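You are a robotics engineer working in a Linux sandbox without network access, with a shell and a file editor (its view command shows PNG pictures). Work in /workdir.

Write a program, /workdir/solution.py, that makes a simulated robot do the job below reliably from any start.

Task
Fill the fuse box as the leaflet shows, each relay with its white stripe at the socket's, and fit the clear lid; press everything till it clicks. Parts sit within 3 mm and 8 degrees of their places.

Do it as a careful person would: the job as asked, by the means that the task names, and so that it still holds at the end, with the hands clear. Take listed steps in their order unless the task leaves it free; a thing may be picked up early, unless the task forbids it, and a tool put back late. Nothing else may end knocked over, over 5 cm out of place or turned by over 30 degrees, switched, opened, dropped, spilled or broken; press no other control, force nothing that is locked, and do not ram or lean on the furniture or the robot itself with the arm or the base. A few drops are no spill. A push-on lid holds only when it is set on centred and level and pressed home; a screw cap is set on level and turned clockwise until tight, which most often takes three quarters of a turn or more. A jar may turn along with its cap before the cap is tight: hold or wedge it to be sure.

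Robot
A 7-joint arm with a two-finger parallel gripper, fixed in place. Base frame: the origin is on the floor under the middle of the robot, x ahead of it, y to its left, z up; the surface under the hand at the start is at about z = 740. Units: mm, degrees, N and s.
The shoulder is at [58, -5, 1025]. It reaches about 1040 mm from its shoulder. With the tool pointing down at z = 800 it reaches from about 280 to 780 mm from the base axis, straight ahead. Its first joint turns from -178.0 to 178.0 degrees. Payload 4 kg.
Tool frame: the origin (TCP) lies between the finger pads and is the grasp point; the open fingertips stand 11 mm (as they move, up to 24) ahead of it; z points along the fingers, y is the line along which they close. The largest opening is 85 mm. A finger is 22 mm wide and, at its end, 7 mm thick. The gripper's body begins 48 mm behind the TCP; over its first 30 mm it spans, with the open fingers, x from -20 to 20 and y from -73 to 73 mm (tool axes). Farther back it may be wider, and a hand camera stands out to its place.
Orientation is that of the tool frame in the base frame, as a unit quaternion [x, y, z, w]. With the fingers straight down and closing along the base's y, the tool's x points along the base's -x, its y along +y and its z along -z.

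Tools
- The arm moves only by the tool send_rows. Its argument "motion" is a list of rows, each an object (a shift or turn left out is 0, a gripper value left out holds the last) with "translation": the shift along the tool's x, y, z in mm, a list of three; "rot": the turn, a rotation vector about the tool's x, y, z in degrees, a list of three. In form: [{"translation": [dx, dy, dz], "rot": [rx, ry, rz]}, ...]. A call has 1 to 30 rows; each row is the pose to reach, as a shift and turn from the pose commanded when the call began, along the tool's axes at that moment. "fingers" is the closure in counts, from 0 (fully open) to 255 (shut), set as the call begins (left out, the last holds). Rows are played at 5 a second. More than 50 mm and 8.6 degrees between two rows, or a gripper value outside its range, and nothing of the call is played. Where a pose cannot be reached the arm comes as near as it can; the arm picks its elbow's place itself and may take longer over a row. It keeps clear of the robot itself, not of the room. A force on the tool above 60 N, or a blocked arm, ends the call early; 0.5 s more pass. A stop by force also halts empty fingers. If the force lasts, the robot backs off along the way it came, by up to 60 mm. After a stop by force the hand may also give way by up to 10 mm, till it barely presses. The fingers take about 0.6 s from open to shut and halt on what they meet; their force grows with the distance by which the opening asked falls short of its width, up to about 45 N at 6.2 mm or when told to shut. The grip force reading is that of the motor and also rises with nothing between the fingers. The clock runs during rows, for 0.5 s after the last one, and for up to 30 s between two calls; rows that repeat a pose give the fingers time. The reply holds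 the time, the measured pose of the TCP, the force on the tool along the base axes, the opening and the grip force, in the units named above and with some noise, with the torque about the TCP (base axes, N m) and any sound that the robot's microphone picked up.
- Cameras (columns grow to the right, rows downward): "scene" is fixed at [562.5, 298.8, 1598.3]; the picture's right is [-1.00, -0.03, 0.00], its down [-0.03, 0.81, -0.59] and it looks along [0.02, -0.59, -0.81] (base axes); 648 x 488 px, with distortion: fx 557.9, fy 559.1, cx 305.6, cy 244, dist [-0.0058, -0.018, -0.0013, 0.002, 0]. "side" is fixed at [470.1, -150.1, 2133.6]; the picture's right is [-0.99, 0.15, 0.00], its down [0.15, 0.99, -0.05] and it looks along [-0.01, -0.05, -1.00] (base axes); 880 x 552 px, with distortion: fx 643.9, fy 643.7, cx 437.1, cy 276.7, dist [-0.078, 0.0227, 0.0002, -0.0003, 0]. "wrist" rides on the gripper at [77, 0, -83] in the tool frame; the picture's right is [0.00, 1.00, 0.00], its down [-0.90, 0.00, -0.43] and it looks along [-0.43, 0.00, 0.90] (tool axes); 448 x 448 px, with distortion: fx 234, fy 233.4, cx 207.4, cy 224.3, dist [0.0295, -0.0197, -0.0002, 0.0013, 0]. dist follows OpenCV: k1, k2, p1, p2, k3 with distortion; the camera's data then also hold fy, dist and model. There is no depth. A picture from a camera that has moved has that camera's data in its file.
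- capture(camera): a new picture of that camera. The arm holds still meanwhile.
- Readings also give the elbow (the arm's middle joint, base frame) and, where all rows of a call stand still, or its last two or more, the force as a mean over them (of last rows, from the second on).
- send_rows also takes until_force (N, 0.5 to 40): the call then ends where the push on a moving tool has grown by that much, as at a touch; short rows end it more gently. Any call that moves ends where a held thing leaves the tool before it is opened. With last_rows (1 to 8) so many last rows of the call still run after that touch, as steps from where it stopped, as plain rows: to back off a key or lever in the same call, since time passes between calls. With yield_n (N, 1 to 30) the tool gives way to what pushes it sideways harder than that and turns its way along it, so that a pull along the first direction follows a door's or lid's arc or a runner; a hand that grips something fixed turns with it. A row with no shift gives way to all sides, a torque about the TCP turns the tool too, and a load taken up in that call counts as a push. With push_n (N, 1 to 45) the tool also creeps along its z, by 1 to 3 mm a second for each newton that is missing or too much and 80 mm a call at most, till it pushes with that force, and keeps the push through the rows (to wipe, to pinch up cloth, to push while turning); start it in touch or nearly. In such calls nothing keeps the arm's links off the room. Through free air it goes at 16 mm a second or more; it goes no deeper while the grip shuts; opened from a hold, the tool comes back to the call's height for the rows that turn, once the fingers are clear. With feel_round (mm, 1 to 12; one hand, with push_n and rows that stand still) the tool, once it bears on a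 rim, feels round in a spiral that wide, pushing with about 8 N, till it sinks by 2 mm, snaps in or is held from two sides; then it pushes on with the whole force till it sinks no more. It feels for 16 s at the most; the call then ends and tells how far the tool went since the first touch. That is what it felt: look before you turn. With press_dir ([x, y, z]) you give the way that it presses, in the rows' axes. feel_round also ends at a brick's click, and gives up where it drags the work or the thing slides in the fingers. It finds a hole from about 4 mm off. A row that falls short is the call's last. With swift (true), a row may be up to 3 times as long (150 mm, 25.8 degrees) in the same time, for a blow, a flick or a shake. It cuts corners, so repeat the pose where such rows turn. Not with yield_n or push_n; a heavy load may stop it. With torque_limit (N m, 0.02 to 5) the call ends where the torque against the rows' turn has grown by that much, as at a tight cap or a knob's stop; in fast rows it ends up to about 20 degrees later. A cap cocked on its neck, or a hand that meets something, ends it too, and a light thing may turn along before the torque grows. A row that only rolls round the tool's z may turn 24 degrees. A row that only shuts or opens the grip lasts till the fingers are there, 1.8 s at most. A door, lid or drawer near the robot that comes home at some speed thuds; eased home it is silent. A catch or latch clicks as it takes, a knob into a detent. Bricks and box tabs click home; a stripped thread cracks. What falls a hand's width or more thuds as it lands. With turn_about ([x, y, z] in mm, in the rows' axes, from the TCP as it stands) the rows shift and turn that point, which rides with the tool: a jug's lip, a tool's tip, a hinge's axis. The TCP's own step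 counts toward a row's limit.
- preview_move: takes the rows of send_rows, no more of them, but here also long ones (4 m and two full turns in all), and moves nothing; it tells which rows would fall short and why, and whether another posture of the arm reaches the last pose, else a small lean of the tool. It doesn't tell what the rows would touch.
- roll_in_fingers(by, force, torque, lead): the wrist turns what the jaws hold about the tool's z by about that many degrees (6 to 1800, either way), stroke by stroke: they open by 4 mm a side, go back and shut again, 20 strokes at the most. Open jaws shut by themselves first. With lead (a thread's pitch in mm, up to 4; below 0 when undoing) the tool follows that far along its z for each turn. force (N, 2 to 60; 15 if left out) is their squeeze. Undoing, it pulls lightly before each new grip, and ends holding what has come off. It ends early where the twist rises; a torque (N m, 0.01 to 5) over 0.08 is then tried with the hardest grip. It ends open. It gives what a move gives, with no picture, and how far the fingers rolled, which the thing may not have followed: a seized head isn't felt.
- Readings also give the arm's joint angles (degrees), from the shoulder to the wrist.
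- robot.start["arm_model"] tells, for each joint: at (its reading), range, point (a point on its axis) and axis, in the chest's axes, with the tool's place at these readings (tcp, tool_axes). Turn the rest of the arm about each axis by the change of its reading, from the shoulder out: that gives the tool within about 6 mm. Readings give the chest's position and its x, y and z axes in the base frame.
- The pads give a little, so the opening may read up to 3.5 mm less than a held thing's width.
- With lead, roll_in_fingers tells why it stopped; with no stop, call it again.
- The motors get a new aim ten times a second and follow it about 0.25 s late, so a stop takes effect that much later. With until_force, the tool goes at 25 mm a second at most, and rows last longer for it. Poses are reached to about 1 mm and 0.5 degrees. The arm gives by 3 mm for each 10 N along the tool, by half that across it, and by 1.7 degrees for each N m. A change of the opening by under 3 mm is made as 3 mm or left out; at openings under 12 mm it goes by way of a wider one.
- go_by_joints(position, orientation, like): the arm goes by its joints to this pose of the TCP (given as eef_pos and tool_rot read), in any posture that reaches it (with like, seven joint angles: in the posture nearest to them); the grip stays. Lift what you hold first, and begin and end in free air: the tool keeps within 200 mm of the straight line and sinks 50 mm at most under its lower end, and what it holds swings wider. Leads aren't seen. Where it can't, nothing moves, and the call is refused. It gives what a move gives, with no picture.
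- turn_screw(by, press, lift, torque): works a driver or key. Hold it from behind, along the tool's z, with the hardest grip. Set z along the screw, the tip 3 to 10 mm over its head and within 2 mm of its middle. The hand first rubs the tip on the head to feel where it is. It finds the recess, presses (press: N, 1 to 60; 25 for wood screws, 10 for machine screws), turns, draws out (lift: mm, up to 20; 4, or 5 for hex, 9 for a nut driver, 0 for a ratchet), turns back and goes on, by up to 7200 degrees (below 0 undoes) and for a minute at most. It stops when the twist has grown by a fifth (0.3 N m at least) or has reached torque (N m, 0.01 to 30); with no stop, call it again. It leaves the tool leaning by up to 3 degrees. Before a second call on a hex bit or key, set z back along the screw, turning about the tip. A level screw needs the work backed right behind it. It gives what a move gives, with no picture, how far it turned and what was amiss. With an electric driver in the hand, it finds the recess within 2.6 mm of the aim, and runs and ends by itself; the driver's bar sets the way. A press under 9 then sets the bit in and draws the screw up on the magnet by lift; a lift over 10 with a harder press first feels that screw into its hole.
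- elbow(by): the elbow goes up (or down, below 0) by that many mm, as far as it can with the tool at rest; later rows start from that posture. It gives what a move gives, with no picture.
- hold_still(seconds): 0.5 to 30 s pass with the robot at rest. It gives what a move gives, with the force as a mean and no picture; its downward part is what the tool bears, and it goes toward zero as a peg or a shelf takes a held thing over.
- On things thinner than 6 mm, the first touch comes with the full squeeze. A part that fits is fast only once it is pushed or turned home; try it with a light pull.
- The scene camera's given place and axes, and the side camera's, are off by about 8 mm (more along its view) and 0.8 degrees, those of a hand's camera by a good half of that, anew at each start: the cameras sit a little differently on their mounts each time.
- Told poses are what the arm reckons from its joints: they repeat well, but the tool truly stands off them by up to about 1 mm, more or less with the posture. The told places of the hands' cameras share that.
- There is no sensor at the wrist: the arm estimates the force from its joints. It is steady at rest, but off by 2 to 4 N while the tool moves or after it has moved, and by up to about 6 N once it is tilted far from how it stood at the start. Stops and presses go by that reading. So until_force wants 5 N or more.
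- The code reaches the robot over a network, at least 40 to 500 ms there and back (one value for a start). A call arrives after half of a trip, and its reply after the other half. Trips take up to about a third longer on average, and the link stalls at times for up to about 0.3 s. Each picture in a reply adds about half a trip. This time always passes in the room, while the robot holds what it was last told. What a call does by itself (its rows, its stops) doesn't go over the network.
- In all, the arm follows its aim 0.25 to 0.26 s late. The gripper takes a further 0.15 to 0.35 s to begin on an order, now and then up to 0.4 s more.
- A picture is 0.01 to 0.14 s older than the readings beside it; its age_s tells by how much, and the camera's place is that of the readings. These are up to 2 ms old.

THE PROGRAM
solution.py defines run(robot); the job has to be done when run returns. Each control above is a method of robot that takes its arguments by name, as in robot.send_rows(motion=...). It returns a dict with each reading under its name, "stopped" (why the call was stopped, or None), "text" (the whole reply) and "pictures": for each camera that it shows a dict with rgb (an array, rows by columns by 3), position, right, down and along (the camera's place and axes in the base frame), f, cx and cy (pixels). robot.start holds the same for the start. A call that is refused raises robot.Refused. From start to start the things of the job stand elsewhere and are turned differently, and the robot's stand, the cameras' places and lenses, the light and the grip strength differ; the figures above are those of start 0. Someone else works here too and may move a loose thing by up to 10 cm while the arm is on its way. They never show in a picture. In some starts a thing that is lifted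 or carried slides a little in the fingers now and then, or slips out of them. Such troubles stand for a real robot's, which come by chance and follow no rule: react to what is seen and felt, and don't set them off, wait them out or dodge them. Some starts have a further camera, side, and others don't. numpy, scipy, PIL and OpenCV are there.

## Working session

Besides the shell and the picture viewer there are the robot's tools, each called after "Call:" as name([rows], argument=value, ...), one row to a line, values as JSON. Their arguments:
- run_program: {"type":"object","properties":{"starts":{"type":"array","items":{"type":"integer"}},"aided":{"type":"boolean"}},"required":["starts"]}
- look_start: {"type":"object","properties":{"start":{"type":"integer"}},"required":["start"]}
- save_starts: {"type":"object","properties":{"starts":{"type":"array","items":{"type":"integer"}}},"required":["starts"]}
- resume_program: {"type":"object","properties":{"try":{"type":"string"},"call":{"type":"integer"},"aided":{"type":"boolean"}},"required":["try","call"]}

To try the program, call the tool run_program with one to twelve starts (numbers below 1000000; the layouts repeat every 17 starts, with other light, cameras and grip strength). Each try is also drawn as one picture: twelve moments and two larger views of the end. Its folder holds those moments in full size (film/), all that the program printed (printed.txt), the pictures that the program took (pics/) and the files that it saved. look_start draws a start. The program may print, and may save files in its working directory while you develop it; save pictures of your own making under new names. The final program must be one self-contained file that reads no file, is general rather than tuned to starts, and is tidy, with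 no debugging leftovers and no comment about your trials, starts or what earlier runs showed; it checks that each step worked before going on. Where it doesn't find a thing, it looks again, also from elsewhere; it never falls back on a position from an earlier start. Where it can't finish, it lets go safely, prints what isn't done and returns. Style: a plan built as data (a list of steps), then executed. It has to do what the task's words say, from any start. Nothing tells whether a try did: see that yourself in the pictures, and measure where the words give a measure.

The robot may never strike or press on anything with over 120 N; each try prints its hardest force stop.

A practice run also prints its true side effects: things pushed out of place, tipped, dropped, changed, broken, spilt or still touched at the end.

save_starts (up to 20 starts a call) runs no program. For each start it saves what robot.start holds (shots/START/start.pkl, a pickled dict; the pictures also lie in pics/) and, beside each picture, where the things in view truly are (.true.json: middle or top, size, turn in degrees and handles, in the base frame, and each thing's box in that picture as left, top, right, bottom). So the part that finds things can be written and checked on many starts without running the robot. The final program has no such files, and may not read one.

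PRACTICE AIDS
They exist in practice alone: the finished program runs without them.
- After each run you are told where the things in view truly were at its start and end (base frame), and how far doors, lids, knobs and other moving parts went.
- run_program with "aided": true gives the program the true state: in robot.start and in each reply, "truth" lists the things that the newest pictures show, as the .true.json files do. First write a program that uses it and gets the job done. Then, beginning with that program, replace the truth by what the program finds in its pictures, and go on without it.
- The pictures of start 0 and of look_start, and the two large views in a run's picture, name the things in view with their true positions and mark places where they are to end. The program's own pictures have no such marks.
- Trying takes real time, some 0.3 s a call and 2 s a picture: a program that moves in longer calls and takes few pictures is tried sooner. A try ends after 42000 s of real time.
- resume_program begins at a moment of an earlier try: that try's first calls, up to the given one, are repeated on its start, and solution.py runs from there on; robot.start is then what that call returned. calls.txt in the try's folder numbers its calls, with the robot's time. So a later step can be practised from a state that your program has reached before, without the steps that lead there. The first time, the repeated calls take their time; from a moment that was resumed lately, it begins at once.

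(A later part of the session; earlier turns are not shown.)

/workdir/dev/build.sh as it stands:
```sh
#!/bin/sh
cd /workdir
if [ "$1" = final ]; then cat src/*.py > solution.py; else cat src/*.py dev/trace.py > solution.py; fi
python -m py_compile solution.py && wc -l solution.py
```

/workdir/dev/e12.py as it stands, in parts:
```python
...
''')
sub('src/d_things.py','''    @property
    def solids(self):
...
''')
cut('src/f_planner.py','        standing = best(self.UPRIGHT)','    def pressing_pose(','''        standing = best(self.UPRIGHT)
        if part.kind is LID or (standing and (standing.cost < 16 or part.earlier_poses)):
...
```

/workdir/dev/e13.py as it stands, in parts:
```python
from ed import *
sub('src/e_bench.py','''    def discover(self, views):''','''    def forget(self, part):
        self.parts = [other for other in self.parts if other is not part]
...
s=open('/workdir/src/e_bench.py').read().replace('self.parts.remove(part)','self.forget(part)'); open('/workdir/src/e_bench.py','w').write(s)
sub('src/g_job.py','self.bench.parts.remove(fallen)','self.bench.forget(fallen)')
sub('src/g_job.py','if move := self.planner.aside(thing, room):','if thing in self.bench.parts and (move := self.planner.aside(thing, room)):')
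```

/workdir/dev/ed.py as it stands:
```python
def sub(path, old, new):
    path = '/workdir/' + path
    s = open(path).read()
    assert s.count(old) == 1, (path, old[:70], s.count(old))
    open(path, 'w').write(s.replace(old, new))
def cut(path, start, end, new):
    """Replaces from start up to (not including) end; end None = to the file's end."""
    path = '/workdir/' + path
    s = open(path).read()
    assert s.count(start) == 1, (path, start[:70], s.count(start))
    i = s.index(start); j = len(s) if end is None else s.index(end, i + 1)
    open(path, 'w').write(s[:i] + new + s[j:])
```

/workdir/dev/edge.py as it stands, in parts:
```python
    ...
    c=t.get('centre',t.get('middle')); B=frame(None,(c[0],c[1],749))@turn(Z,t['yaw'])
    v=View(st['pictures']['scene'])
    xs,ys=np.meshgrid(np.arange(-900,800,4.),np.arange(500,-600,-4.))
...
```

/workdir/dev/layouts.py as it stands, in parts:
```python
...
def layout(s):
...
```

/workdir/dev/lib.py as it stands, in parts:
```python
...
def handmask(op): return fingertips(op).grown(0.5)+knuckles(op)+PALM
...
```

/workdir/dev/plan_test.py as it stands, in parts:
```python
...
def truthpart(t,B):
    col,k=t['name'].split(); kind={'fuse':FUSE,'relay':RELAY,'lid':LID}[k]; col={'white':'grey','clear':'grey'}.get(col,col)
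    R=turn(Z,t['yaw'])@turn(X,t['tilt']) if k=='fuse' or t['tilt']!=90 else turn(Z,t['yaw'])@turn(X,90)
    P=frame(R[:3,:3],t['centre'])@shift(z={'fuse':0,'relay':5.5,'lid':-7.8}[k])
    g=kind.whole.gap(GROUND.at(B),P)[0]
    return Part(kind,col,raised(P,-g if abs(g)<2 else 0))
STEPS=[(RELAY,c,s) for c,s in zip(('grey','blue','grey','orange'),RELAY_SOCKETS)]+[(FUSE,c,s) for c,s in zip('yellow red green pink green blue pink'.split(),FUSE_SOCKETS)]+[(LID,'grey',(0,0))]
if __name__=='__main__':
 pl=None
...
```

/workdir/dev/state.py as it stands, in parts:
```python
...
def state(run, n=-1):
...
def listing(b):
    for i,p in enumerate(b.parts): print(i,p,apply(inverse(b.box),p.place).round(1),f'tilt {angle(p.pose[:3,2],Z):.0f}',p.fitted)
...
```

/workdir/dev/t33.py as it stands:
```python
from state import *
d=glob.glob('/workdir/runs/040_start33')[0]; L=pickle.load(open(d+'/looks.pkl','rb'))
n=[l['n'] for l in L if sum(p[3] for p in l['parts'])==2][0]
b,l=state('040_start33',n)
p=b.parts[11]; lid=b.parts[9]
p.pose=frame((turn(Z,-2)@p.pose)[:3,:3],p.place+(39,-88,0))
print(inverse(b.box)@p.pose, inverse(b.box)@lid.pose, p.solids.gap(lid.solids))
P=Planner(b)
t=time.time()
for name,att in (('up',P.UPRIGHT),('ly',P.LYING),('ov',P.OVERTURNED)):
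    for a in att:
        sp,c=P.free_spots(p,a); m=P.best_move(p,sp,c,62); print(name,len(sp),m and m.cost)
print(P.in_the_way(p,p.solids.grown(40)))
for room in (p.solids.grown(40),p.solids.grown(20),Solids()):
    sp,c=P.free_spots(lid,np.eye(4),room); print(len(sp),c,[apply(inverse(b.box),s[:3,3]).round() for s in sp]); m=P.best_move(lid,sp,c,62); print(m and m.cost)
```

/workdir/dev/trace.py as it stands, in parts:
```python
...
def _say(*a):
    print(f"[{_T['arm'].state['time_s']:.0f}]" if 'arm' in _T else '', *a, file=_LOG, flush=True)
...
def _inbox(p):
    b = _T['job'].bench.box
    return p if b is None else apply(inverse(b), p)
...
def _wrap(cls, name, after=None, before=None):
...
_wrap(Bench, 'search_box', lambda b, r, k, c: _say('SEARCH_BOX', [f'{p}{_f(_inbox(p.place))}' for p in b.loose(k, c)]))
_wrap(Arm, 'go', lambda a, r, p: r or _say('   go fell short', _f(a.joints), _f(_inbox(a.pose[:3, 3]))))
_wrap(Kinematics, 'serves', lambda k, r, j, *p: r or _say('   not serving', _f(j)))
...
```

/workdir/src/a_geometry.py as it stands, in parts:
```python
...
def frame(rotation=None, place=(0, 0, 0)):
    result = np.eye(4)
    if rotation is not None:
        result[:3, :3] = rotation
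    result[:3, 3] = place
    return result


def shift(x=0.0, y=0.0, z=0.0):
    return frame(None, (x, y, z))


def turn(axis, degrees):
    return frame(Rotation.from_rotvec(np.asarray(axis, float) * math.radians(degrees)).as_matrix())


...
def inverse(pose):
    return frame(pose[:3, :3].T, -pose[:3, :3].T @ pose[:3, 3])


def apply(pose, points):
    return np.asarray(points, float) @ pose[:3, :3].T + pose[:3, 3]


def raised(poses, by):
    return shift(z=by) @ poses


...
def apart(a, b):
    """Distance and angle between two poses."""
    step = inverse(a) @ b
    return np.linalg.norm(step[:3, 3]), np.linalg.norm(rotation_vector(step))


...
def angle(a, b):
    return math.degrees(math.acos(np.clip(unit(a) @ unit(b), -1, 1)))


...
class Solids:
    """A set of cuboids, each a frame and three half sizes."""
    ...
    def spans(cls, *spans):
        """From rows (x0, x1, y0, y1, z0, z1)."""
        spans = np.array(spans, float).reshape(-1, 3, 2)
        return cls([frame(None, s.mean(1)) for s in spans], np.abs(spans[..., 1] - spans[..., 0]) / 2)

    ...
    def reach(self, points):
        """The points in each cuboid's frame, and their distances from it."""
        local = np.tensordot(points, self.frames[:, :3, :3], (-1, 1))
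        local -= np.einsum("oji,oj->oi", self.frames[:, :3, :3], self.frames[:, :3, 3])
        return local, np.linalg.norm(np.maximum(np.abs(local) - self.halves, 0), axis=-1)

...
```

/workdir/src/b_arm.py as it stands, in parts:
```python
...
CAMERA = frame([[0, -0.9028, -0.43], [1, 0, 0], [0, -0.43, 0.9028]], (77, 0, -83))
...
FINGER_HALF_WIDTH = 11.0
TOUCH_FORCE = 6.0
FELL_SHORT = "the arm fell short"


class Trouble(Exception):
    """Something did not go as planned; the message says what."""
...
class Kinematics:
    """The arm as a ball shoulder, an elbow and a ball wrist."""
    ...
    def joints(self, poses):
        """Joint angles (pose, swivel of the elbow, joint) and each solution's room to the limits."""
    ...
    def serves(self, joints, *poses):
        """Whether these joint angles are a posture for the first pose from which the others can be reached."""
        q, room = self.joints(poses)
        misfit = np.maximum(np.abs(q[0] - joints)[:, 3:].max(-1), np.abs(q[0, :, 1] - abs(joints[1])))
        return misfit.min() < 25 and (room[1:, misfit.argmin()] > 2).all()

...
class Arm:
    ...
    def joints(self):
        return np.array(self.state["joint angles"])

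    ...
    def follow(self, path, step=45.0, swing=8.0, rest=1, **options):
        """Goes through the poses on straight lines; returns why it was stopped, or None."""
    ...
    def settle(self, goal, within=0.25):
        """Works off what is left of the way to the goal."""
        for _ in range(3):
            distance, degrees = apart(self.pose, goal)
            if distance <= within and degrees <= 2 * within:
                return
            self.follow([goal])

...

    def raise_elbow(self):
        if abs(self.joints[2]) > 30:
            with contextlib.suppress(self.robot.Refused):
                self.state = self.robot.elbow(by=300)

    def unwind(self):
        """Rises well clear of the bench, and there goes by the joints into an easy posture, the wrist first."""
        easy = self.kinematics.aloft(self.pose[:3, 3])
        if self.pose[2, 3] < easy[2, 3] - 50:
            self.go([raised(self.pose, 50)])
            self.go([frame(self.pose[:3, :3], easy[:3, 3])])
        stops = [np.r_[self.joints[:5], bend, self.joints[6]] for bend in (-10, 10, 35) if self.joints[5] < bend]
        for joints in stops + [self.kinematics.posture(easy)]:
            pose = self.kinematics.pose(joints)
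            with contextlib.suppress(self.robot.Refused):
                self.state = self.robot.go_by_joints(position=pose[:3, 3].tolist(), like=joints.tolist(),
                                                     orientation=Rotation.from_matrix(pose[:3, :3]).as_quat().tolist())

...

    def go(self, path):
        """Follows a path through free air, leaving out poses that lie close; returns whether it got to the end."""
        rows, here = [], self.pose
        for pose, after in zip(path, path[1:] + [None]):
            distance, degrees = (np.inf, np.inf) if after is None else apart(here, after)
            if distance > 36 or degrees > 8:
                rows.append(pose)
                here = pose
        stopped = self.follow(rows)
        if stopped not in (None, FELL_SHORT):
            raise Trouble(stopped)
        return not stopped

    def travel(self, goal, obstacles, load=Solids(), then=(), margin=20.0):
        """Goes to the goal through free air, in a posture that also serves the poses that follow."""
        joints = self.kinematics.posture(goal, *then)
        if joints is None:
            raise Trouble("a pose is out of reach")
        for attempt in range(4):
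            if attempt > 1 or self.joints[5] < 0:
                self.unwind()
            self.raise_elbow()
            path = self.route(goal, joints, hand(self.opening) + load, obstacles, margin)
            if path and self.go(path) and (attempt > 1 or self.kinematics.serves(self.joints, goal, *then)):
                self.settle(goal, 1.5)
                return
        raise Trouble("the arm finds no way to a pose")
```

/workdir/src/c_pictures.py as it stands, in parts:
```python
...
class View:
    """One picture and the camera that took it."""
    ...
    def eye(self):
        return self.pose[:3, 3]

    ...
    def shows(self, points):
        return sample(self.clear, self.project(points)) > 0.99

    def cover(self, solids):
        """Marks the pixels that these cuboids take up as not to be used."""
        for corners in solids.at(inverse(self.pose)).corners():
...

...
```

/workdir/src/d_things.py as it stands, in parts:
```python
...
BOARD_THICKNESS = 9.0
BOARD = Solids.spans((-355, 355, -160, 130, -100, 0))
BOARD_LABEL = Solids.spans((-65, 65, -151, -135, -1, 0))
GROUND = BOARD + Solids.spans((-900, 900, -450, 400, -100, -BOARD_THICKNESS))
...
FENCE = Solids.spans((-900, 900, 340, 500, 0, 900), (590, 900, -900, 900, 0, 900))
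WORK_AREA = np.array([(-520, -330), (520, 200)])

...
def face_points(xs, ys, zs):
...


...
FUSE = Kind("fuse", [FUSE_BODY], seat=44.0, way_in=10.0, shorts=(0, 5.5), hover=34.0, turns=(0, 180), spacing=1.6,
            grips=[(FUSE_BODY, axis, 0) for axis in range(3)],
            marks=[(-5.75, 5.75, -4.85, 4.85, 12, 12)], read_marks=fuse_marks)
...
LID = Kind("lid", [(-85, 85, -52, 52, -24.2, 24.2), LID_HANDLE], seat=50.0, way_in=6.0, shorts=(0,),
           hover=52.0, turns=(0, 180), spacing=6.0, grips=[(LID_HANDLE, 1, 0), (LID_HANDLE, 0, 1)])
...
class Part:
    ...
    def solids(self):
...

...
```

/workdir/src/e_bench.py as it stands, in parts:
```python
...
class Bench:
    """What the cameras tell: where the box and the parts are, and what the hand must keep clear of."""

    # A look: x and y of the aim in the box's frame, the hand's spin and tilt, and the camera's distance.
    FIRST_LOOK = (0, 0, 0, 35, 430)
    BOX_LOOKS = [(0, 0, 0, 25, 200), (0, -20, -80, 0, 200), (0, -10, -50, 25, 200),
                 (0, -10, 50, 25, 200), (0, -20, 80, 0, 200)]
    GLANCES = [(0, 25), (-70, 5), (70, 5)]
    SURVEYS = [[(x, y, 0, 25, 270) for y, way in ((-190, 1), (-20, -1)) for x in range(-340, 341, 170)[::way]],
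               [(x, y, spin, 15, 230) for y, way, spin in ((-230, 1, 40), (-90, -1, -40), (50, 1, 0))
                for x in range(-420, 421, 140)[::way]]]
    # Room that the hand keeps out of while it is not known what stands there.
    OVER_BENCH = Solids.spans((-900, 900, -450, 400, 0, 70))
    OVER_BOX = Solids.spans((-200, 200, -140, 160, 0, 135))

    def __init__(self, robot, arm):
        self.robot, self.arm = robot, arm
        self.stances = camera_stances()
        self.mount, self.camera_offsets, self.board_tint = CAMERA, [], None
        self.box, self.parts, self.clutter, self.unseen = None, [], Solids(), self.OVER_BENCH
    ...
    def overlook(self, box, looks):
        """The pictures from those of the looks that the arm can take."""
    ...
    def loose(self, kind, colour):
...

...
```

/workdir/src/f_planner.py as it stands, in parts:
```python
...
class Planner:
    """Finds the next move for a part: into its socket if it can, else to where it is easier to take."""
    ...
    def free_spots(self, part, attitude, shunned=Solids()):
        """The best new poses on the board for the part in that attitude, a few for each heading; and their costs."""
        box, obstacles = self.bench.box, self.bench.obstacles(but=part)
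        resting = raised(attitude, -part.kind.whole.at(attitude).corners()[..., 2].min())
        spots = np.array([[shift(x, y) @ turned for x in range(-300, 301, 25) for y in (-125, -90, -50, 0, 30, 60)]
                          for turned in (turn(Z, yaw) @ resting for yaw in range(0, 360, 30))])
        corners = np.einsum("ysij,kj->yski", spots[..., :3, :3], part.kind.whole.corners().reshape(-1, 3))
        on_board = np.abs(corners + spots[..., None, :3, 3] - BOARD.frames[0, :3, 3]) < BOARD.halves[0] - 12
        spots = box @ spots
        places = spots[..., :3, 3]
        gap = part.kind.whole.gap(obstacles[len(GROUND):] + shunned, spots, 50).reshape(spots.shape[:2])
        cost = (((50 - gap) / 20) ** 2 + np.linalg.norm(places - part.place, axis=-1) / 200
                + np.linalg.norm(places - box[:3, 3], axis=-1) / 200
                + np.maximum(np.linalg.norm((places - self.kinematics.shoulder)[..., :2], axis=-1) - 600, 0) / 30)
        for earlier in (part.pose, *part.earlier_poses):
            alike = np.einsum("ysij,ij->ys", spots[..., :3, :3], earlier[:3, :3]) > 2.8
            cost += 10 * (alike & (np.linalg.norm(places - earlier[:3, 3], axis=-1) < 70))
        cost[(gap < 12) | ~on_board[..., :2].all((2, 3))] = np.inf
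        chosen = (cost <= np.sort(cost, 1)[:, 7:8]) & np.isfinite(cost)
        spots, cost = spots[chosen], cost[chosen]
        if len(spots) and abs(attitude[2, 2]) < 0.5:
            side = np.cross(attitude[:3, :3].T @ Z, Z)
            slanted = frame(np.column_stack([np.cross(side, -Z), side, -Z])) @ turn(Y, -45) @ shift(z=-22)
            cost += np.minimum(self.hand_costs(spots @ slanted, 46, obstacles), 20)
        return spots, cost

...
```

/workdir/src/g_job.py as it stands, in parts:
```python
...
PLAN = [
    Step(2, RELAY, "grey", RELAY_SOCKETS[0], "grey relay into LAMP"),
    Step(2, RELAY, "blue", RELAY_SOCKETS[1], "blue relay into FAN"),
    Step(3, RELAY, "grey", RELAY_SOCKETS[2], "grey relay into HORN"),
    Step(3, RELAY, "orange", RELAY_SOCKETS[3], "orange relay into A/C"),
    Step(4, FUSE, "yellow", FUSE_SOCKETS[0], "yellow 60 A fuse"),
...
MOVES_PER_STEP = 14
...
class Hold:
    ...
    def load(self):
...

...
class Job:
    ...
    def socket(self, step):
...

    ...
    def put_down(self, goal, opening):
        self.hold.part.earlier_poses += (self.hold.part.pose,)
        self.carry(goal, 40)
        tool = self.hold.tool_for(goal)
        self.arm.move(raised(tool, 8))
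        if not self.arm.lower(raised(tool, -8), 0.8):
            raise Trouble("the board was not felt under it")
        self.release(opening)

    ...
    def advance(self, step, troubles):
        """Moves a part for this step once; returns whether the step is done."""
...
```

```bash
cd /workdir/dev; python - <<'E'
from ed import *
f='src/b_arm.py'
sub(f,'''TOUCH_FORCE = 6.0
''','''TOUCH_FORCE = 6.0
ELBOW_RADIUS = 55.0
ELBOW_SWING_PER_ROW = 25.0
''')
sub(f,'''    def raise_elbow(self):
        if abs(self.joints[2]) > 30:
''','''    def elbow_room(self, obstacles):
        return obstacles.reach(np.array(self.state["elbow"]))[1].min() - ELBOW_RADIUS

    def raise_elbow(self, beyond=30):
        """Swings the elbow back up if it stands out to the side by more than that angle."""
        if abs(self.joints[2]) > beyond:
''')
sub(f,'''            self.go([raised(self.pose, 50)])
            self.go([frame(self.pose[:3, :3], easy[:3, 3])])
''','''            self.reaches([raised(self.pose, 50)])
            self.reaches([frame(self.pose[:3, :3], easy[:3, 3])])
''')
cut(f,'    def go(self, path):','    def travel(','''    def reaches(self, path):
        """Follows a path through free air; returns whether it got to the end."""
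        stopped = self.follow(path)
        if stopped not in (None, FELL_SHORT):
            raise Trouble(stopped)
        return not stopped

    def go(self, path, obstacles):
        """The same for a long path, leaving out poses that lie close.

        The arm swings its elbow as it likes, so it is given only as many rows at a time as the elbow has room for.
        """
        rows, here = [], self.pose
        for pose, after in zip(path, path[1:] + [None]):
            distance, degrees = (np.inf, np.inf) if after is None else apart(here, after)
            if distance > 36 or degrees > 8:
                rows.append(pose)
                here = pose
        while rows:
            if self.elbow_room(obstacles) < 100:
                self.raise_elbow(beyond=10)
            count = math.ceil(self.elbow_room(obstacles) / ELBOW_SWING_PER_ROW) - 1
            if count < 1 or not self.reaches(rows[:count]):
                return False
            rows = rows[count:]
        return True

''')
sub(f,'''            if path and self.go(path) and (attempt > 1 or self.kinematics.serves(self.joints, goal, *then)):
                self.settle(goal, 1.5)
''','''            arrived = path and self.go(path, obstacles)
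            if arrived and (attempt > 1 or self.kinematics.serves(self.joints, goal, *then)):
                self.settle(goal, 1.5)
''')
f='src/d_things.py'
sub(f,'''BOARD_LABEL =''','''TABLE_FRONT = Solids.spans((-355, 355, -385, -160, -100, -BOARD_THICKNESS))
BOARD_LABEL =''')
sub(f,'WORK_AREA = np.array([(-520, -330), (520, 200)])','WORK_AREA = np.array([(-520, -410), (550, 200)])')
f='src/f_planner.py'
cut(f,'        """The best new poses on the board for','        for earlier in','''        """The best new poses for the part in that attitude, a few for each heading; and their costs.

        They lie on the board or, at a higher cost, on the table in front of it.
        """
        box, obstacles = self.bench.box, self.bench.obstacles(but=part)
        resting = raised(attitude, -part.kind.whole.at(attitude).corners()[..., 2].min())
        points = np.r_[face_points(range(-300, 301, 25), (-125, -90, -50, 0, 30, 60), [0]),
                       face_points(range(-300, 301, 50), (-200, -235, -270), [-BOARD_THICKNESS])]
        spots = np.array([[frame(None, point) @ turned for point in points]
                          for turned in (turn(Z, yaw) @ resting for yaw in range(0, 360, 30))])
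        corners = np.einsum("ysij,kj->yski", spots[..., :3, :3], part.kind.whole.corners().reshape(-1, 3))
        tops = BOARD + TABLE_FRONT
        within = np.abs(tops.reach(corners + spots[..., None, :3, 3])[0]) < tops.halves - 12
        spots = box @ spots
        places = spots[..., :3, 3]
        gap = part.kind.whole.gap(obstacles[len(GROUND):] + shunned, spots, 50).reshape(spots.shape[:2])
        cost = (((50 - gap) / 20) ** 2 + np.linalg.norm(places - part.place, axis=-1) / 200
                + np.linalg.norm(places - box[:3, 3], axis=-1) / 200 + 3 * (points[:, 2] < 0)
                + np.maximum(np.linalg.norm((places - self.kinematics.shoulder)[..., :2], axis=-1) - 600, 0) / 30)
''')
sub(f,"cost[(gap < 12) | ~on_board[..., :2].all((2, 3))] = np.inf","cost[(gap < 12) | ~within[..., :2].all((2, 4)).any(-1)] = np.inf")
sub('src/g_job.py','''            raise Trouble("the board was not felt under it")''','''            raise Trouble("nothing was felt under it")''')
E
OMP_NUM_THREADS=1 python t33.py | tail -12; cat layouts.py
cat > mc.py <<'E'
# planner-level Monte Carlo: one part displaced or dropped, its step played with stubs
from plan_test import truthpart
from layouts import *
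import plan_test, io
class FakeArm: clicks=0
PL=[None]
def world(s):
    st,B,th=layout(s); arm=FakeArm(); arm.kinematics=Kinematics(st)
    b=Bench.__new__(Bench); b.arm=arm; b.box=B; b.clutter=Solids(); b.unseen=Solids(); b.inspect=lambda p:None
    b.parts=[truthpart(t,B) for t in th if 'box' not in t['name'] and 'white' not in t['name'] and 'size' in t]+[Part(FUSE,'grey',B@shift(200,5,12))]
    if PL[0] is None: PL[0]=Planner(b)
    pl=PL[0]; pl.bench=b; pl.kinematics=arm.kinematics
    j=Job.__new__(Job); j.arm=arm; j.bench=b; j.planner=pl; j.hold=None; j.log=[]
    def pick(p,m): j.cur=p; j.log.append(f"{p}[{m.cost:.0f} {angle((p.pose@m.grasp)[:3,2],-Z):.0f}>{angle((m.goal@m.grasp)[:3,2],-Z):.0f} @{apply(inverse(B),m.goal[:3,3]).round()[:2]} up{m.goal[2,2]:.0f}]")
    def put(goal,op): j.cur.earlier_poses+=(j.cur.pose,); j.cur.pose=goal
    def fin(p,h,c): p.pose,p.fitted=h,True
    j.pick,j.put_down,j.insert,j.finish=pick,put,lambda m:None,fin
    return j
def rest(p,B):
    g=p.kind.whole.gap(GROUND.at(B),raised(p.pose,25),100)[0]; p.pose=raised(p.pose,25-g)
def case(seed):
    r=np.random.default_rng(seed); s=seed%17; j=world(s); b=j.bench; B=b.box
    k=r.choice(12,p=np.r_[[2]*4,[1]*7,2]/17)
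    for st in PLAN[:k]:
        p=max(b.loose(st.kind,st.colour),key=lambda p:200*p.pose[2,2]-np.linalg.norm(p.place-j.arm.kinematics.shoulder)); p.pose=j.socket(st); p.fitted=True
    st=PLAN[k]; c=b.loose(st.kind,st.colour); p=c[r.integers(len(c))]
    for o in c:
        if o is not p: o.colour='x'+o.colour
    drop=r.random()<0.6 and p.kind is not LID; old=p.pose
    for _ in range(1000):
        a=r.uniform(0,360)
        if drop:
            base=[old[:3,3],apply(B,(r.uniform(-150,150),-125,0)),B[:3,3]][r.integers(3)]
            at=(Planner.LYING+Planner.UPRIGHT+Planner.OVERTURNED)[r.integers(6)]
            p.pose=frame(None,(*(base[:2]+turn(Z,a)[:2,0]*r.exponential(60)),765))@turn(Z,r.uniform(0,360))@at
        else: p.pose=frame(None,turn(Z,a)[:3,0]*r.uniform(40,100))@old
        rest(p,B); x,y,_=apply(inverse(B),p.place)
        edge=min(abs(abs(x)-355) if -175<y<145 else 99,abs(y+160) if abs(x)<370 else 99,abs(y-130) if abs(x)<370 else 99)
        if p.solids.gap(b.obstacles(but=p)[2:])[0]>(0.5 if drop else 4) and (edge>4 or p.kind is LID) and -410<y and x>-430: break
    where=apply(inverse(B),p.place).round(); up=p.pose[2,2]; ok=False
    try:
        for _ in range(MOVES_PER_STEP):
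            if j.advance(st,0): ok=True; break
    except Trouble as e: j.log.append(str(e))
    return ok,f"{seed} L{s} {'drop' if drop else 'move'} {p} {where} up{up:.0f} r{np.linalg.norm((apply(B,where)-j.arm.kinematics.shoulder)[:2]):.0f}",j
if __name__=='__main__':
    bad=0; a,z=map(int,sys.argv[1:3])
    for seed in range(a,z):
        ok,t,j=case(seed); bad+=not ok
        if not ok or len(j.log)>4: print('ok' if ok else 'FAIL',t,len(j.log),j.log[-2:],flush=True)
    print('bad',bad,'of',z-a)
E
export OMP_NUM_THREADS=1 OPENBLAS_NUM_THREADS=1; time (timeout 500 python mc.py 0 200 > /tmp/m1.txt 2>&1 & timeout 500 python mc.py 200 400 > /tmp/m2.txt 2>&1; wait); cut -c1-200 /tmp/m1.txt /tmp/m2.txt
```

```text
       [   0.68,   -0.73,   -0.  , -251.88],
       [  -0.  ,   -0.  ,    1.  ,  773.94],
       [   0.  ,    0.  ,    0.  ,    1.  ]]), fitted=False, earlier_poses=())]
64 [5.84 5.72 5.67 6.   5.7  6.03 5.82 6.01 6.16 6.04 6.   6.03 6.13 6.31 6.54 6.83 6.34 6.16 6.04 6.   6.03 6.13 6.31 6.54 6.16 6.04 6.   6.03 6.13 6.31 6.54 6.83 5.84 5.72 5.67 6.   5.7  6.03 5.82
 6.01 6.16 6.04 6.   6.03 6.13 6.31 6.54 6.83 6.34 6.16 6.04 6.   6.03 6.13 6.31 6.54 6.16 6.04 6.   6.03 6.13 6.31 6.54 6.83] [array([-200., -235.,   15.]), array([-150., -235.,   15.]), array([-100., -235.,   15.]), array([-100., -270.,   15.]), array([ -50., -235.,   15.]), array([ -50., -270.,   15.]), array([  -0., -235.,   15.]), array([  50., -235.,   15.]), array([-200., -270.,   15.]), array([-150., -270.,   15.]), array([-100., -270.,   15.]), array([ -50., -270.,   15.]), array([  -0., -270.,   15.]), array([  50., -270.,   15.]), array([ 100., -270.,   15.]), array([ 150., -270.,   15.]), array([-250., -270.,   15.]), array([-200., -270.,   15.]), array([-150., -270.,   15.]), array([-100.,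 -270.,   15.]), array([ -50., -270.,   15.]), array([  -0., -270.,   15.]), array([  50., -270.,   15.]), array([ 100., -270.,   15.]), array([-200., -270.,   15.]), array([-150., -270.,   15.]), array([-100., -270.,   15.]), array([ -50., -270.,   15.]), array([  -0., -270.,   15.]), array([  50., -270.,   15.]), array([ 100., -270.,   15.]), array([ 150., -270.,   15.]), array([-200., -235.,   15.]), array([-150., -235.,   15.]), array([-100., -235.,   15.]), array([-100., -270.,   15.]), array([ -50., -235.,   15.]), array([ -50., -270.,   15.]), array([  -0., -235.,   15.]), array([  50., -235.,   15.]), array([-200., -270.,   15.]), array([-150., -270.,   15.]), array([-100., -270.,   15.]), array([ -50., -270.,   15.]), array([  -0., -270.,   15.]), array([  50., -270.,   15.]), array([ 100., -270.,   15.]), array([ 150., -270.,   15.]), array([-250., -270.,   15.]), array([-200., -270.,   15.]), array([-150., -270.,   15.]), array([-100., -270.,   15.]), array([ -50., -270.,   15.]), array([  -0., -270.,   15.]), array([  50., -270.,   15.]), array([ 100., -270.,   15.]), array([-200., -270.,   15.]), array([-150., -270.,   15.]), array([-100., -270.,   15.]), array([ -50., -270.,   15.]), array([  -0., -270.,   15.]), array([  50., -270.,   15.]), array([ 100., -270.,   15.]), array([ 150., -270.,   15.])]
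8.61930259695166
64 [5.84 5.72 5.67 6.   5.7  6.03 5.82 6.01 6.16 6.04 6.   6.03 6.13 6.31 6.54 6.83 6.34 6.16 6.04 6.   6.03 6.13 6.31 6.54 6.16 6.04 6.   6.03 6.13 6.31 6.54 6.83 5.84 5.72 5.67 6.   5.7  6.03 5.82
 6.01 6.16 6.04 6.   6.03 6.13 6.31 6.54 6.83 6.34 6.16 6.04 6.   6.03 6.13 6.31 6.54 6.16 6.04 6.   6.03 6.13 6.31 6.54 6.83] [array([-200., -235.,   15.]), array([-150., -235.,   15.]), array([-100., -235.,   15.]), array([-100., -270.,   15.]), array([ -50., -235.,   15.]), array([ -50., -270.,   15.]), array([  -0., -235.,   15.]), array([  50., -235.,   15.]), array([-200., -270.,   15.]), array([-150., -270.,   15.]), array([-100., -270.,   15.]), array([ -50., -270.,   15.]), array([  -0., -270.,   15.]), array([  50., -270.,   15.]), array([ 100., -270.,   15.]), array([ 150., -270.,   15.]), array([-250., -270.,   15.]), array([-200., -270.,   15.]), array([-150., -270.,   15.]), array([-100., -270.,   15.]), array([ -50., -270.,   15.]), array([  -0., -270.,   15.]), array([  50., -270.,   15.]), array([ 100., -270.,   15.]), array([-200., -270.,   15.]), array([-150., -270.,   15.]), array([-100., -270.,   15.]), array([ -50., -270.,   15.]), array([  -0., -270.,   15.]), array([  50., -270.,   15.]), array([ 100., -270.,   15.]), array([ 150., -270.,   15.]), array([-200., -235.,   15.]), array([-150., -235.,   15.]), array([-100., -235.,   15.]), array([-100., -270.,   15.]), array([ -50., -235.,   15.]), array([ -50., -270.,   15.]), array([  -0., -235.,   15.]), array([  50., -235.,   15.]), array([-200., -270.,   15.]), array([-150., -270.,   15.]), array([-100., -270.,   15.]), array([ -50., -270.,   15.]), array([  -0., -270.,   15.]), array([  50., -270.,   15.]), array([ 100., -270.,   15.]), array([ 150., -270.,   15.]), array([-250., -270.,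   15.]), array([-200., -270.,   15.]), array([-150., -270.,   15.]), array([-100., -270.,   15.]), array([ -50., -270.,   15.]), array([  -0., -270.,   15.]), array([  50., -270.,   15.]), array([ 100., -270.,   15.]), array([-200., -270.,   15.]), array([-150., -270.,   15.]), array([-100., -270.,   15.]), array([ -50., -270.,   15.]), array([  -0., -270.,   15.]), array([  50., -270.,   15.]), array([ 100., -270.,   15.]), array([ 150., -270.,   15.])]
8.61930259695166
64 [5.84 5.72 5.67 6.   5.7  6.03 5.82 6.01 6.16 6.04 6.   6.03 6.13 6.31 6.54 6.83 6.34 6.16 6.04 6.   6.03 6.13 6.31 6.54 6.16 6.04 6.   6.03 6.13 6.31 6.54 6.83 5.84 5.72 5.67 6.   5.7  6.03 5.82
 6.01 6.16 6.04 6.   6.03 6.13 6.31 6.54 6.83 6.34 6.16 6.04 6.   6.03 6.13 6.31 6.54 6.16 6.04 6.   6.03 6.13 6.31 6.54 6.83] [array([-200., -235.,   15.]), array([-150., -235.,   15.]), array([-100., -235.,   15.]), array([-100., -270.,   15.]), array([ -50., -235.,   15.]), array([ -50., -270.,   15.]), array([  -0., -235.,   15.]), array([  50., -235.,   15.]), array([-200., -270.,   15.]), array([-150., -270.,   15.]), array([-100., -270.,   15.]), array([ -50., -270.,   15.]), array([  -0., -270.,   15.]), array([  50., -270.,   15.]), array([ 100., -270.,   15.]), array([ 150., -270.,   15.]), array([-250., -270.,   15.]), array([-200., -270.,   15.]), array([-150., -270.,   15.]), array([-100., -270.,   15.]), array([ -50., -270.,   15.]), array([  -0., -270.,   15.]), array([  50., -270.,   15.]), array([ 100., -270.,   15.]), array([-200., -270.,   15.]), array([-150., -270.,   15.]), array([-100., -270.,   15.]), array([ -50., -270.,   15.]), array([  -0., -270.,   15.]), array([  50., -270.,   15.]), array([ 100., -270.,   15.]), array([ 150., -270.,   15.]), array([-200., -235.,   15.]), array([-150.,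 -235.,   15.]), array([-100., -235.,   15.]), array([-100., -270.,   15.]), array([ -50., -235.,   15.]), array([ -50., -270.,   15.]), array([  -0., -235.,   15.]), array([  50., -235.,   15.]), array([-200., -270.,   15.]), array([-150., -270.,   15.]), array([-100., -270.,   15.]), array([ -50., -270.,   15.]), array([  -0., -270.,   15.]), array([  50., -270.,   15.]), array([ 100., -270.,   15.]), array([ 150., -270.,   15.]), array([-250., -270.,   15.]), array([-200., -270.,   15.]), array([-150., -270.,   15.]), array([-100., -270.,   15.]), array([ -50., -270.,   15.]), array([  -0., -270.,   15.]), array([  50., -270.,   15.]), array([ 100., -270.,   15.]), array([-200., -270.,   15.]), array([-150., -270.,   15.]), array([-100., -270.,   15.]), array([ -50., -270.,   15.]), array([  -0., -270.,   15.]), array([  50., -270.,   15.]), array([ 100., -270.,   15.]), array([ 150., -270.,   15.])]
8.61930259695166
from lib import *
def layout(s):
    st=pickle.load(open(f'shots/{s}/start.pkl','rb')); th={}
    for f in sorted(glob.glob(f'shots/{s}/pics/*.true.json')):
        j=json.load(open(f))
        for t in (j if isinstance(j,list) else j['things']): th[t['name']+str(t.get('centre'))]=t
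    th=list(th.values())
    b=[t for t in th if t['name']=='engine fuse box']
    o=[t for t in th if t['name']=='orange relay'][0]
    B=frame(None,[*b[0]['centre'][:2],749])@turn(Z,b[0]['yaw']) if b else frame(None,[o['centre'][0],o['centre'][1],749])@turn(Z,o['yaw'])@shift(205,100)
    return st,B,th
if __name__=='__main__':
  for s in range(17):
    st,B,th=layout(s); K=Kinematics(st)
    print(s,'shoulder',apply(inverse(B),K.shoulder).round().astype(int).tolist(),'yaw',round(heading(B[:,0])),' '.join(f"{t['name'][:2]}{t['name'].split()[1][0]}({int(c[0])},{int(c[1])},{int(c[2])}|{int((t['yaw']-heading(B[:,0]))%360)}{'L' if t['tilt']==90 else 'U' if t['tilt']==180 else ''})" for t in th for c in [apply(inverse(B),t['centre']).round()] if 'box' not in t['name'] and 'white' not in t['name'] and 'size' in t))
Traceback (most recent call last):
  File "/workdir/dev/mc.py", line 49, in <module>
    ok,t,j=case(seed); bad+=not ok
           ~~~~^^^^^^
  File "/workdir/dev/mc.py", line 22, in case
    r=np.random.default_rng(seed); s=seed%17; j=world(s); b=j.bench; B=b.box
                                                ~~~~~^^^
  File "/workdir/dev/mc.py", line 8, in world
    st,B,th=layout(s); arm=FakeArm(); arm.kinematics=Kinematics(st)
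            ~~~~~~^^^
  File "/workdir/dev/layouts.py", line 3, in layout
    st=pickle.load(open(f'shots/{s}/start.pkl','rb')); th={}
                   ~~~~^^^^^^^^^^^^^^^^^^^^^^^^^^^^^
FileNotFoundError: [Errno 2] No such file or directory: 'shots/0/start.pkl'
Traceback (most recent call last):
  File "/workdir/dev/mc.py", line 49, in <module>
    ok,t,j=case(seed); bad+=not ok
           ~~~~^^^^^^
  File "/workdir/dev/mc.py", line 22, in case
    r=np.random.default_rng(seed); s=seed%17; j=world(s); b=j.bench; B=b.box
                                                ~~~~~^^^
  File "/workdir/dev/mc.py", line 8, in world
    st,B,th=layout(s); arm=FakeArm(); arm.kinematics=Kinematics(st)
            ~~~~~~^^^
  File "/workdir/dev/layouts.py", line 3, in layout
    st=pickle.load(open(f'shots/{s}/start.pkl','rb')); th={}
                   ~~~~^^^^^^^^^^^^^^^^^^^^^^^^^^^^^
FileNotFoundError: [Errno 2] No such file or directory: 'shots/13/start.pkl'
real	0m0.291s
user	0m0.522s
sys	0m0.052s
```

```bash
cd /workdir; export OMP_NUM_THREADS=1 OPENBLAS_NUM_THREADS=1; time (timeout 540 python dev/mc.py 0 200 > /tmp/m1.txt 2>&1 & timeout 540 python dev/mc.py 200 400 > /tmp/m2.txt 2>&1; wait); cut -c1-190 /tmp/m1.txt /tmp/m2.txt | head -70
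```

```text
bad 0 of 200
FAIL 287 L15 move pink fuse [165.   8.   7.] up0 r738 1 ['there is no way to grip it']
bad 1 of 200
real	4m43.292s
user	8m23.447s
sys	0m31.351s
```

```bash
cd /workdir; export OMP_NUM_THREADS=1 OPENBLAS_NUM_THREADS=1; cat > dev/t287.py <<'E'
from mc import *
from state import listing
ok,t,j=case(int(sys.argv[1])); print(t,j.log); b=j.bench; listing(b)
print(apply(inverse(b.box),j.arm.kinematics.shoulder))
for p in b.parts:
    if not p.fitted and p.kind is FUSE: print(p,(inverse(b.box)@p.pose)[:3,2].round(2))
E
python dev/t287.py 287
cat > dev/cover.py <<'E'
from mc import *
ims=[]
for s in (0,1,3,5,8,9,14,15,16):
  row=[]
  for k in range(2):
    j=world(s); b=j.bench; b.mount=CAMERA; b.unseen=Bench.OVER_BENCH if k==0 else Solids(); j.arm.grip=lambda o:None
    pic=pickle.load(open(f'shots/{s}/start.pkl','rb'))['pictures']['wrist']
    def look(pose):
        v=View(pic); v.pose=pose@CAMERA; v.cover(handmask(85).at(pose)); return v
    b.look=look
    looks=Bench.SURVEYS[k]+(Bench.BOX_LOOKS if k==0 else [])
    vs=b.overlook(b.box,looks)
    xs,ys=np.meshgrid(np.arange(-520,550,5.),np.arange(200,-410,-5.)); P=apply(b.box,np.dstack([xs,ys,xs*0]))
    n=sum(v.shows(P)&(np.hypot(*(P-v.eye)[...,:2].transpose(2,0,1))<1.5*(v.eye[2]-P[...,2])) for v in vs)
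    im=np.array([(0,0,255),(0,200,255),(0,160,0)],np.uint8)[np.minimum(n,2)]
    cv2.rectangle(im,((520-355)//5,(200-130)//5),((520+355)//5,(200+160)//5),(255,255,255)); cv2.putText(im,f'{s} {len(vs)}/{len(looks)}',(3,14),0,0.45,(0,0,0),1)
    row.append(cv2.copyMakeBorder(im,2,2,2,2,0))
  ims.append(np.hstack(row))
cv2.imwrite('v/a.png',np.vstack([np.hstack(ims[i:i+3]) for i in range(0,9,3)]))
E
python dev/cover.py
```

```text
287 L15 move pink fuse [165.   8.   7.] up0 r738 ['there is no way to grip it']
0 grey relay [-57.   27.   56.3] tilt 0 True
1 blue relay [-19.   27.   56.3] tilt 0 True
2 grey relay [19.  27.  56.3] tilt 0 True
3 orange relay [57.  27.  56.3] tilt 0 True
4 yellow fuse [-66. -26.  44.] tilt 0 True
5 red fuse [-44. -26.  44.] tilt 0 True
6 green fuse [ 22. -26.  44.] tilt 0 True
7 pink fuse [  0. -26.  44.] tilt 0 True
8 green fuse [-22. -26.  44.] tilt 0 True
9 blue fuse [ 44. -26.  44.] tilt 0 True
10 pink fuse [164.8   7.7   7. ] tilt 90 False
11 lid [-244.6   49.9   24.2] tilt 0 False
12 grey fuse [200.   5.  12.] tilt 0 False
[  37.61 -718.79  275.7 ]
pink fuse [0.05 1.   0.  ]
grey fuse [0. 0. 1.]
```

View /workdir/v/a.png

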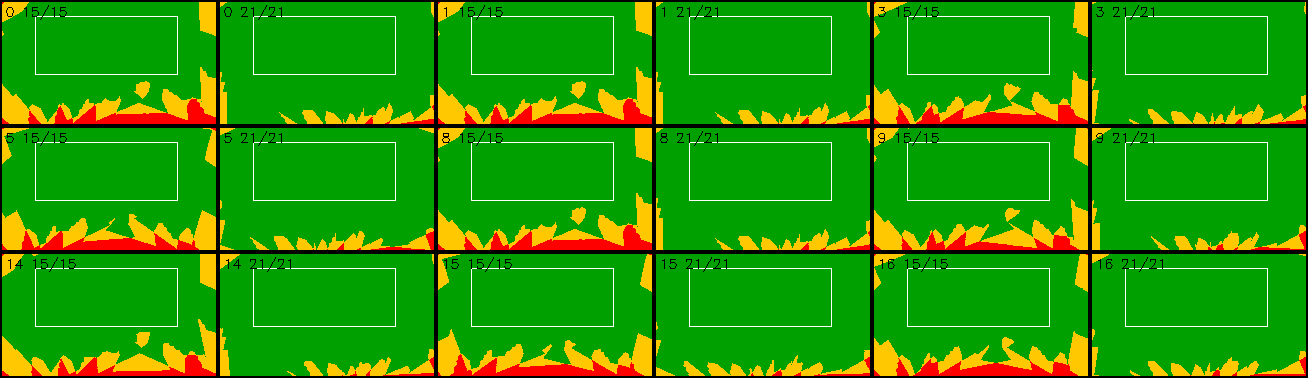

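```bash
cd /workdir/dev; python - <<'E'
from ed import *
sub('src/e_bench.py','''               [(x, y, spin, 15, 230) for y, way, spin in ((-230, 1, 40), (-90, -1, -40), (50, 1, 0))
                for x in range(-420, 421, 140)[::way]]]
''','''               [(x, y, spin, tilt, 230)
                for y, way, spin, tilt in ((-330, -1, 0, 5), (-230, 1, 40, 15), (-90, -1, -40, 15), (50, 1, 0, 15))
                for x in range(-420, 421, 140)[::way]]]
''')
sub('dev/trace.py',"_wrap(Arm, 'go', lambda a, r, p: r or _say(","""def _ex(a): return _inbox(a.state['elbow'])[0]
def _reached(a, r, p):
    if _T['job'].bench.box is not None and _ex(a) > 470: _say('   ELBOW', f"{_T['ex']:.0f} > {_ex(a):.0f} rows {len(p)} j3 {a.joints[2]:.0f}")
_wrap(Arm, 'reaches', _reached, lambda a, p: _T.update(ex=_ex(a)))
_wrap(Arm, 'go', lambda a, r, p, o: r or _say(""")
E
cd ..; OMP_NUM_THREADS=1 python dev/cover.py; dev/build.sh; awk '$2>255 && $2<345' runs/039_start36/calls.txt | grep -v send_rows| tr '\n' ';'; echo;  awk '$2>330 && $2<440' runs/039_start33/calls.txt | grep -v send_rows | tr '\n' ';'
```

```text
1974 solution.py
124 258.5 s capture;127 267.0 s capture;129 269.4 s capture;133 281.6 s capture;144 301.7 s capture;146 304.9 s capture;149 313.7 s capture;151 318.3 s capture;153 321.9 s capture;156 331.4 s capture;158 335.3 s capture;160 337.6 s capture;162 340.0 s capture;164 342.4 s capture;166 344.7 s capture;
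146 330.2 s capture;149 340.1 s capture;151 346.4 s capture;153 350.6 s capture;155 356.0 s capture;159 368.1 s capture;161 370.3 s capture;164 382.1 s capture;166 388.3 s capture;169 396.4 s capture;171 399.6 s capture;174 411.1 s capture;176 413.7 s capture;179 425.4 s capture;181 431.8 s capture;
```

View /workdir/v/a.png

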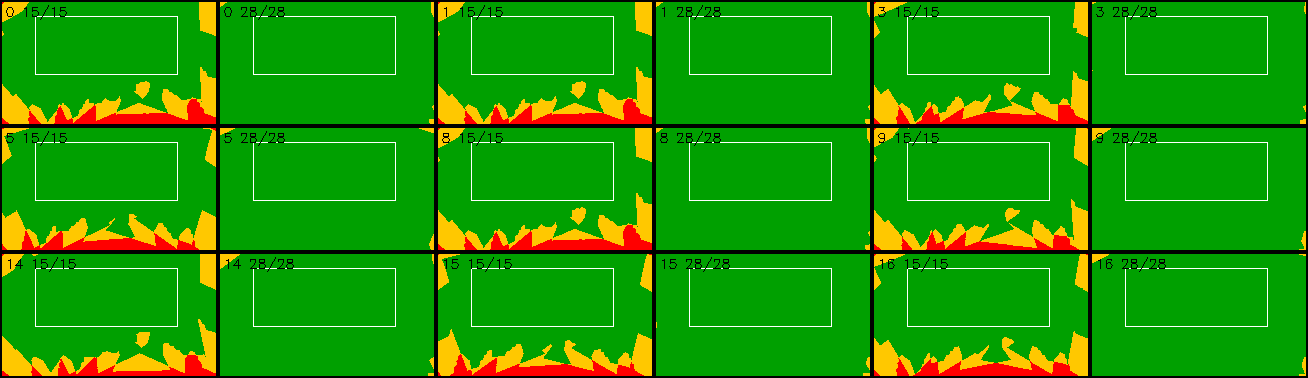

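Call:
resume_program(try="039_start36", call=363, aided=true)

```text
start 36: the program ran to its end; ended at 640 s after 12 calls; force stops 0; side effects: none; picture: runs/043_start36/film.png
truly, at the start (base frame, mm): grey relay middle [747.0, -117.0, 767.0], turned -135.0 degrees; blue relay middle [616.0, -132.0, 757.0], turned 135.0 degrees; grey relay middle [839.0, -33.0, 754.0], turned -19.0 degrees; orange relay middle [704.0, -160.0, 767.0], turned -135.0 degrees; yellow fuse middle [365.0, -470.0, 755.0], turned -107.0 degrees; red fuse middle [558.0, -534.0, 755.0], turned 27.0 degrees; green fuse middle [421.0, -578.0, 755.0], turned -169.0 degrees; pink fuse middle [487.0, -442.0, 755.0], turned -158.0 degrees; green fuse middle [398.0, -442.0, 755.0], turned 145.0 degrees; blue fuse middle [351.0, -590.0, 755.0], turned 50.0 degrees; pink fuse middle [482.0, -610.0, 755.0], turned 91.0 degrees; clear lid middle [856.0, -197.0, 781.0], turned 59.0 degrees; engine fuse box middle [630.0, -375.0, 777.0], turned -135.0 degrees; fuse box board middle [619.0, -365.0, 744.0], turned -135.0 degrees; white fuse middle [492.0, -520.0, 761.0], turned -135.0 degrees
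truly, at the end (base frame, mm): grey relay middle [689.0, -354.0, 800.0], turned -134.0 degrees; blue relay middle [383.0, -118.0, 754.0], turned 49.0 degrees; grey relay middle [839.0, -33.0, 754.0], turned -19.0 degrees; orange relay middle [704.0, -160.0, 767.0], turned -135.0 degrees; yellow fuse middle [365.0, -470.0, 755.0], turned -107.0 degrees; red fuse middle [558.0, -534.0, 755.0], turned 27.0 degrees; green fuse middle [421.0, -578.0, 755.0], turned -169.0 degrees; pink fuse middle [487.0, -442.0, 755.0], turned -158.0 degrees; green fuse middle [398.0, -442.0, 755.0], turned 145.0 degrees; blue fuse middle [351.0, -590.0, 755.0], turned 50.0 degrees; pink fuse middle [482.0, -610.0, 755.0], turned 91.0 degrees; clear lid middle [856.0, -197.0, 781.0], turned 59.0 degrees
while looking for the box: stopped in row 29: the arm was blocked (forearm on something outside); the commanded pose is now the measured one
while looking for the box: stopped in row 3: the arm was blocked; the commanded pose is now the measured one
while looking for the box: stopped in row 3: the arm was blocked (forearm on something outside); the commanded pose is now the measured one
stopped: the fuse box is nowhere to be seen
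not done: grey relay into LAMP, blue relay into FAN, grey relay into HORN, orange relay into A/C, yellow 60 A fuse, red 50 A fuse, first green 40 A fuse, first pink 30 A fuse, second green 40 A fuse, blue 20 A fuse, second pink 30 A fuse, clear lid
calls 9 pictures 3 cpu 5
```

Call:
resume_program(try="039_start33", call=360, aided=true)

```text
start 33: the program ran to its end; ended at 2341 s after 871 calls; force stops 0; side effects: none; picture: runs/044_start33/film.png
truly, at the start (base frame, mm): grey relay middle [676.0, -118.0, 767.0], turned -135.0 degrees; blue relay middle [498.0, -166.0, 754.0], turned -79.0 degrees; grey relay middle [734.0, -107.0, 763.0], turned -54.0 degrees; orange relay middle [634.0, -160.0, 767.0], turned -135.0 degrees; yellow fuse middle [322.0, -453.0, 755.0], turned 114.0 degrees; red fuse middle [503.0, -548.0, 755.0], turned 94.0 degrees; green fuse middle [404.0, -605.0, 755.0], turned -126.0 degrees; pink fuse middle [435.0, -473.0, 755.0], turned 41.0 degrees; green fuse middle [370.0, -453.0, 755.0], turned -33.0 degrees; blue fuse middle [288.0, -571.0, 755.0], turned -2.0 degrees; pink fuse middle [436.0, -589.0, 755.0], turned 0.0 degrees; clear lid middle [718.0, -251.0, 781.0], turned -43.0 degrees; engine fuse box middle [559.0, -376.0, 777.0], turned -135.0 degrees; fuse box board middle [549.0, -365.0, 744.0], turned -135.0 degrees; white fuse middle [421.0, -521.0, 761.0], turned -135.0 degrees
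truly, at the end (base frame, mm): grey relay middle [619.0, -354.0, 800.0], turned -135.0 degrees; blue relay middle [592.0, -381.0, 800.0], turned -135.0 degrees; grey relay middle [620.0, -189.0, 767.0], turned 105.0 degrees; orange relay middle [538.0, -435.0, 800.0], turned -135.0 degrees; yellow fuse middle [322.0, -453.0, 755.0], turned 114.0 degrees; red fuse middle [503.0, -548.0, 755.0], turned 94.0 degrees; green fuse middle [404.0, -605.0, 755.0], turned -126.0 degrees; pink fuse middle [435.0, -473.0, 755.0], turned 41.0 degrees; green fuse middle [370.0, -453.0, 755.0], turned -33.0 degrees; blue fuse middle [288.0, -571.0, 755.0], turned -2.0 degrees; pink fuse middle [436.0, -589.0, 755.0], turned 0.0 degrees; clear lid middle [464.0, -139.0, 772.0], turned -135.0 degrees; engine fuse box middle [559.0, -376.0, 777.0], turned -135.0 degrees; fuse box board middle [549.0, -365.0, 744.0], turned -135.0 degrees
grey relay into LAMP: it does not go into its socket
grey relay into LAMP: it does not go into its socket
grey relay into LAMP: it does not go into its socket
grey relay into LAMP: it does not go into its socket
grey relay into LAMP: it does not go into its socket
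grey relay into LAMP: it does not go into its socket
grey relay into LAMP: it does not go into its socket
grey relay into LAMP: it does not go into its socket
while getting clear: stopped in row 8: the held thing left the tool; the commanded pose is now the measured one
grey relay into LAMP: it does not go into its socket
grey relay into LAMP: it does not go into its socket
grey relay into LAMP: it is not where it was
grey relay into LAMP: it does not go into its socket
grey relay into LAMP: it does not go into its socket
grey relay into LAMP: it does not go into its socket
not done: grey relay into LAMP, grey relay into HORN, orange relay into A/C, yellow 60 A fuse, red 50 A fuse, first green 40 A fuse, first pink 30 A fuse, second green 40 A fuse, blue 20 A fuse, second pink 30 A fuse, clear lid
calls 871 pictures 176 cpu 87
```

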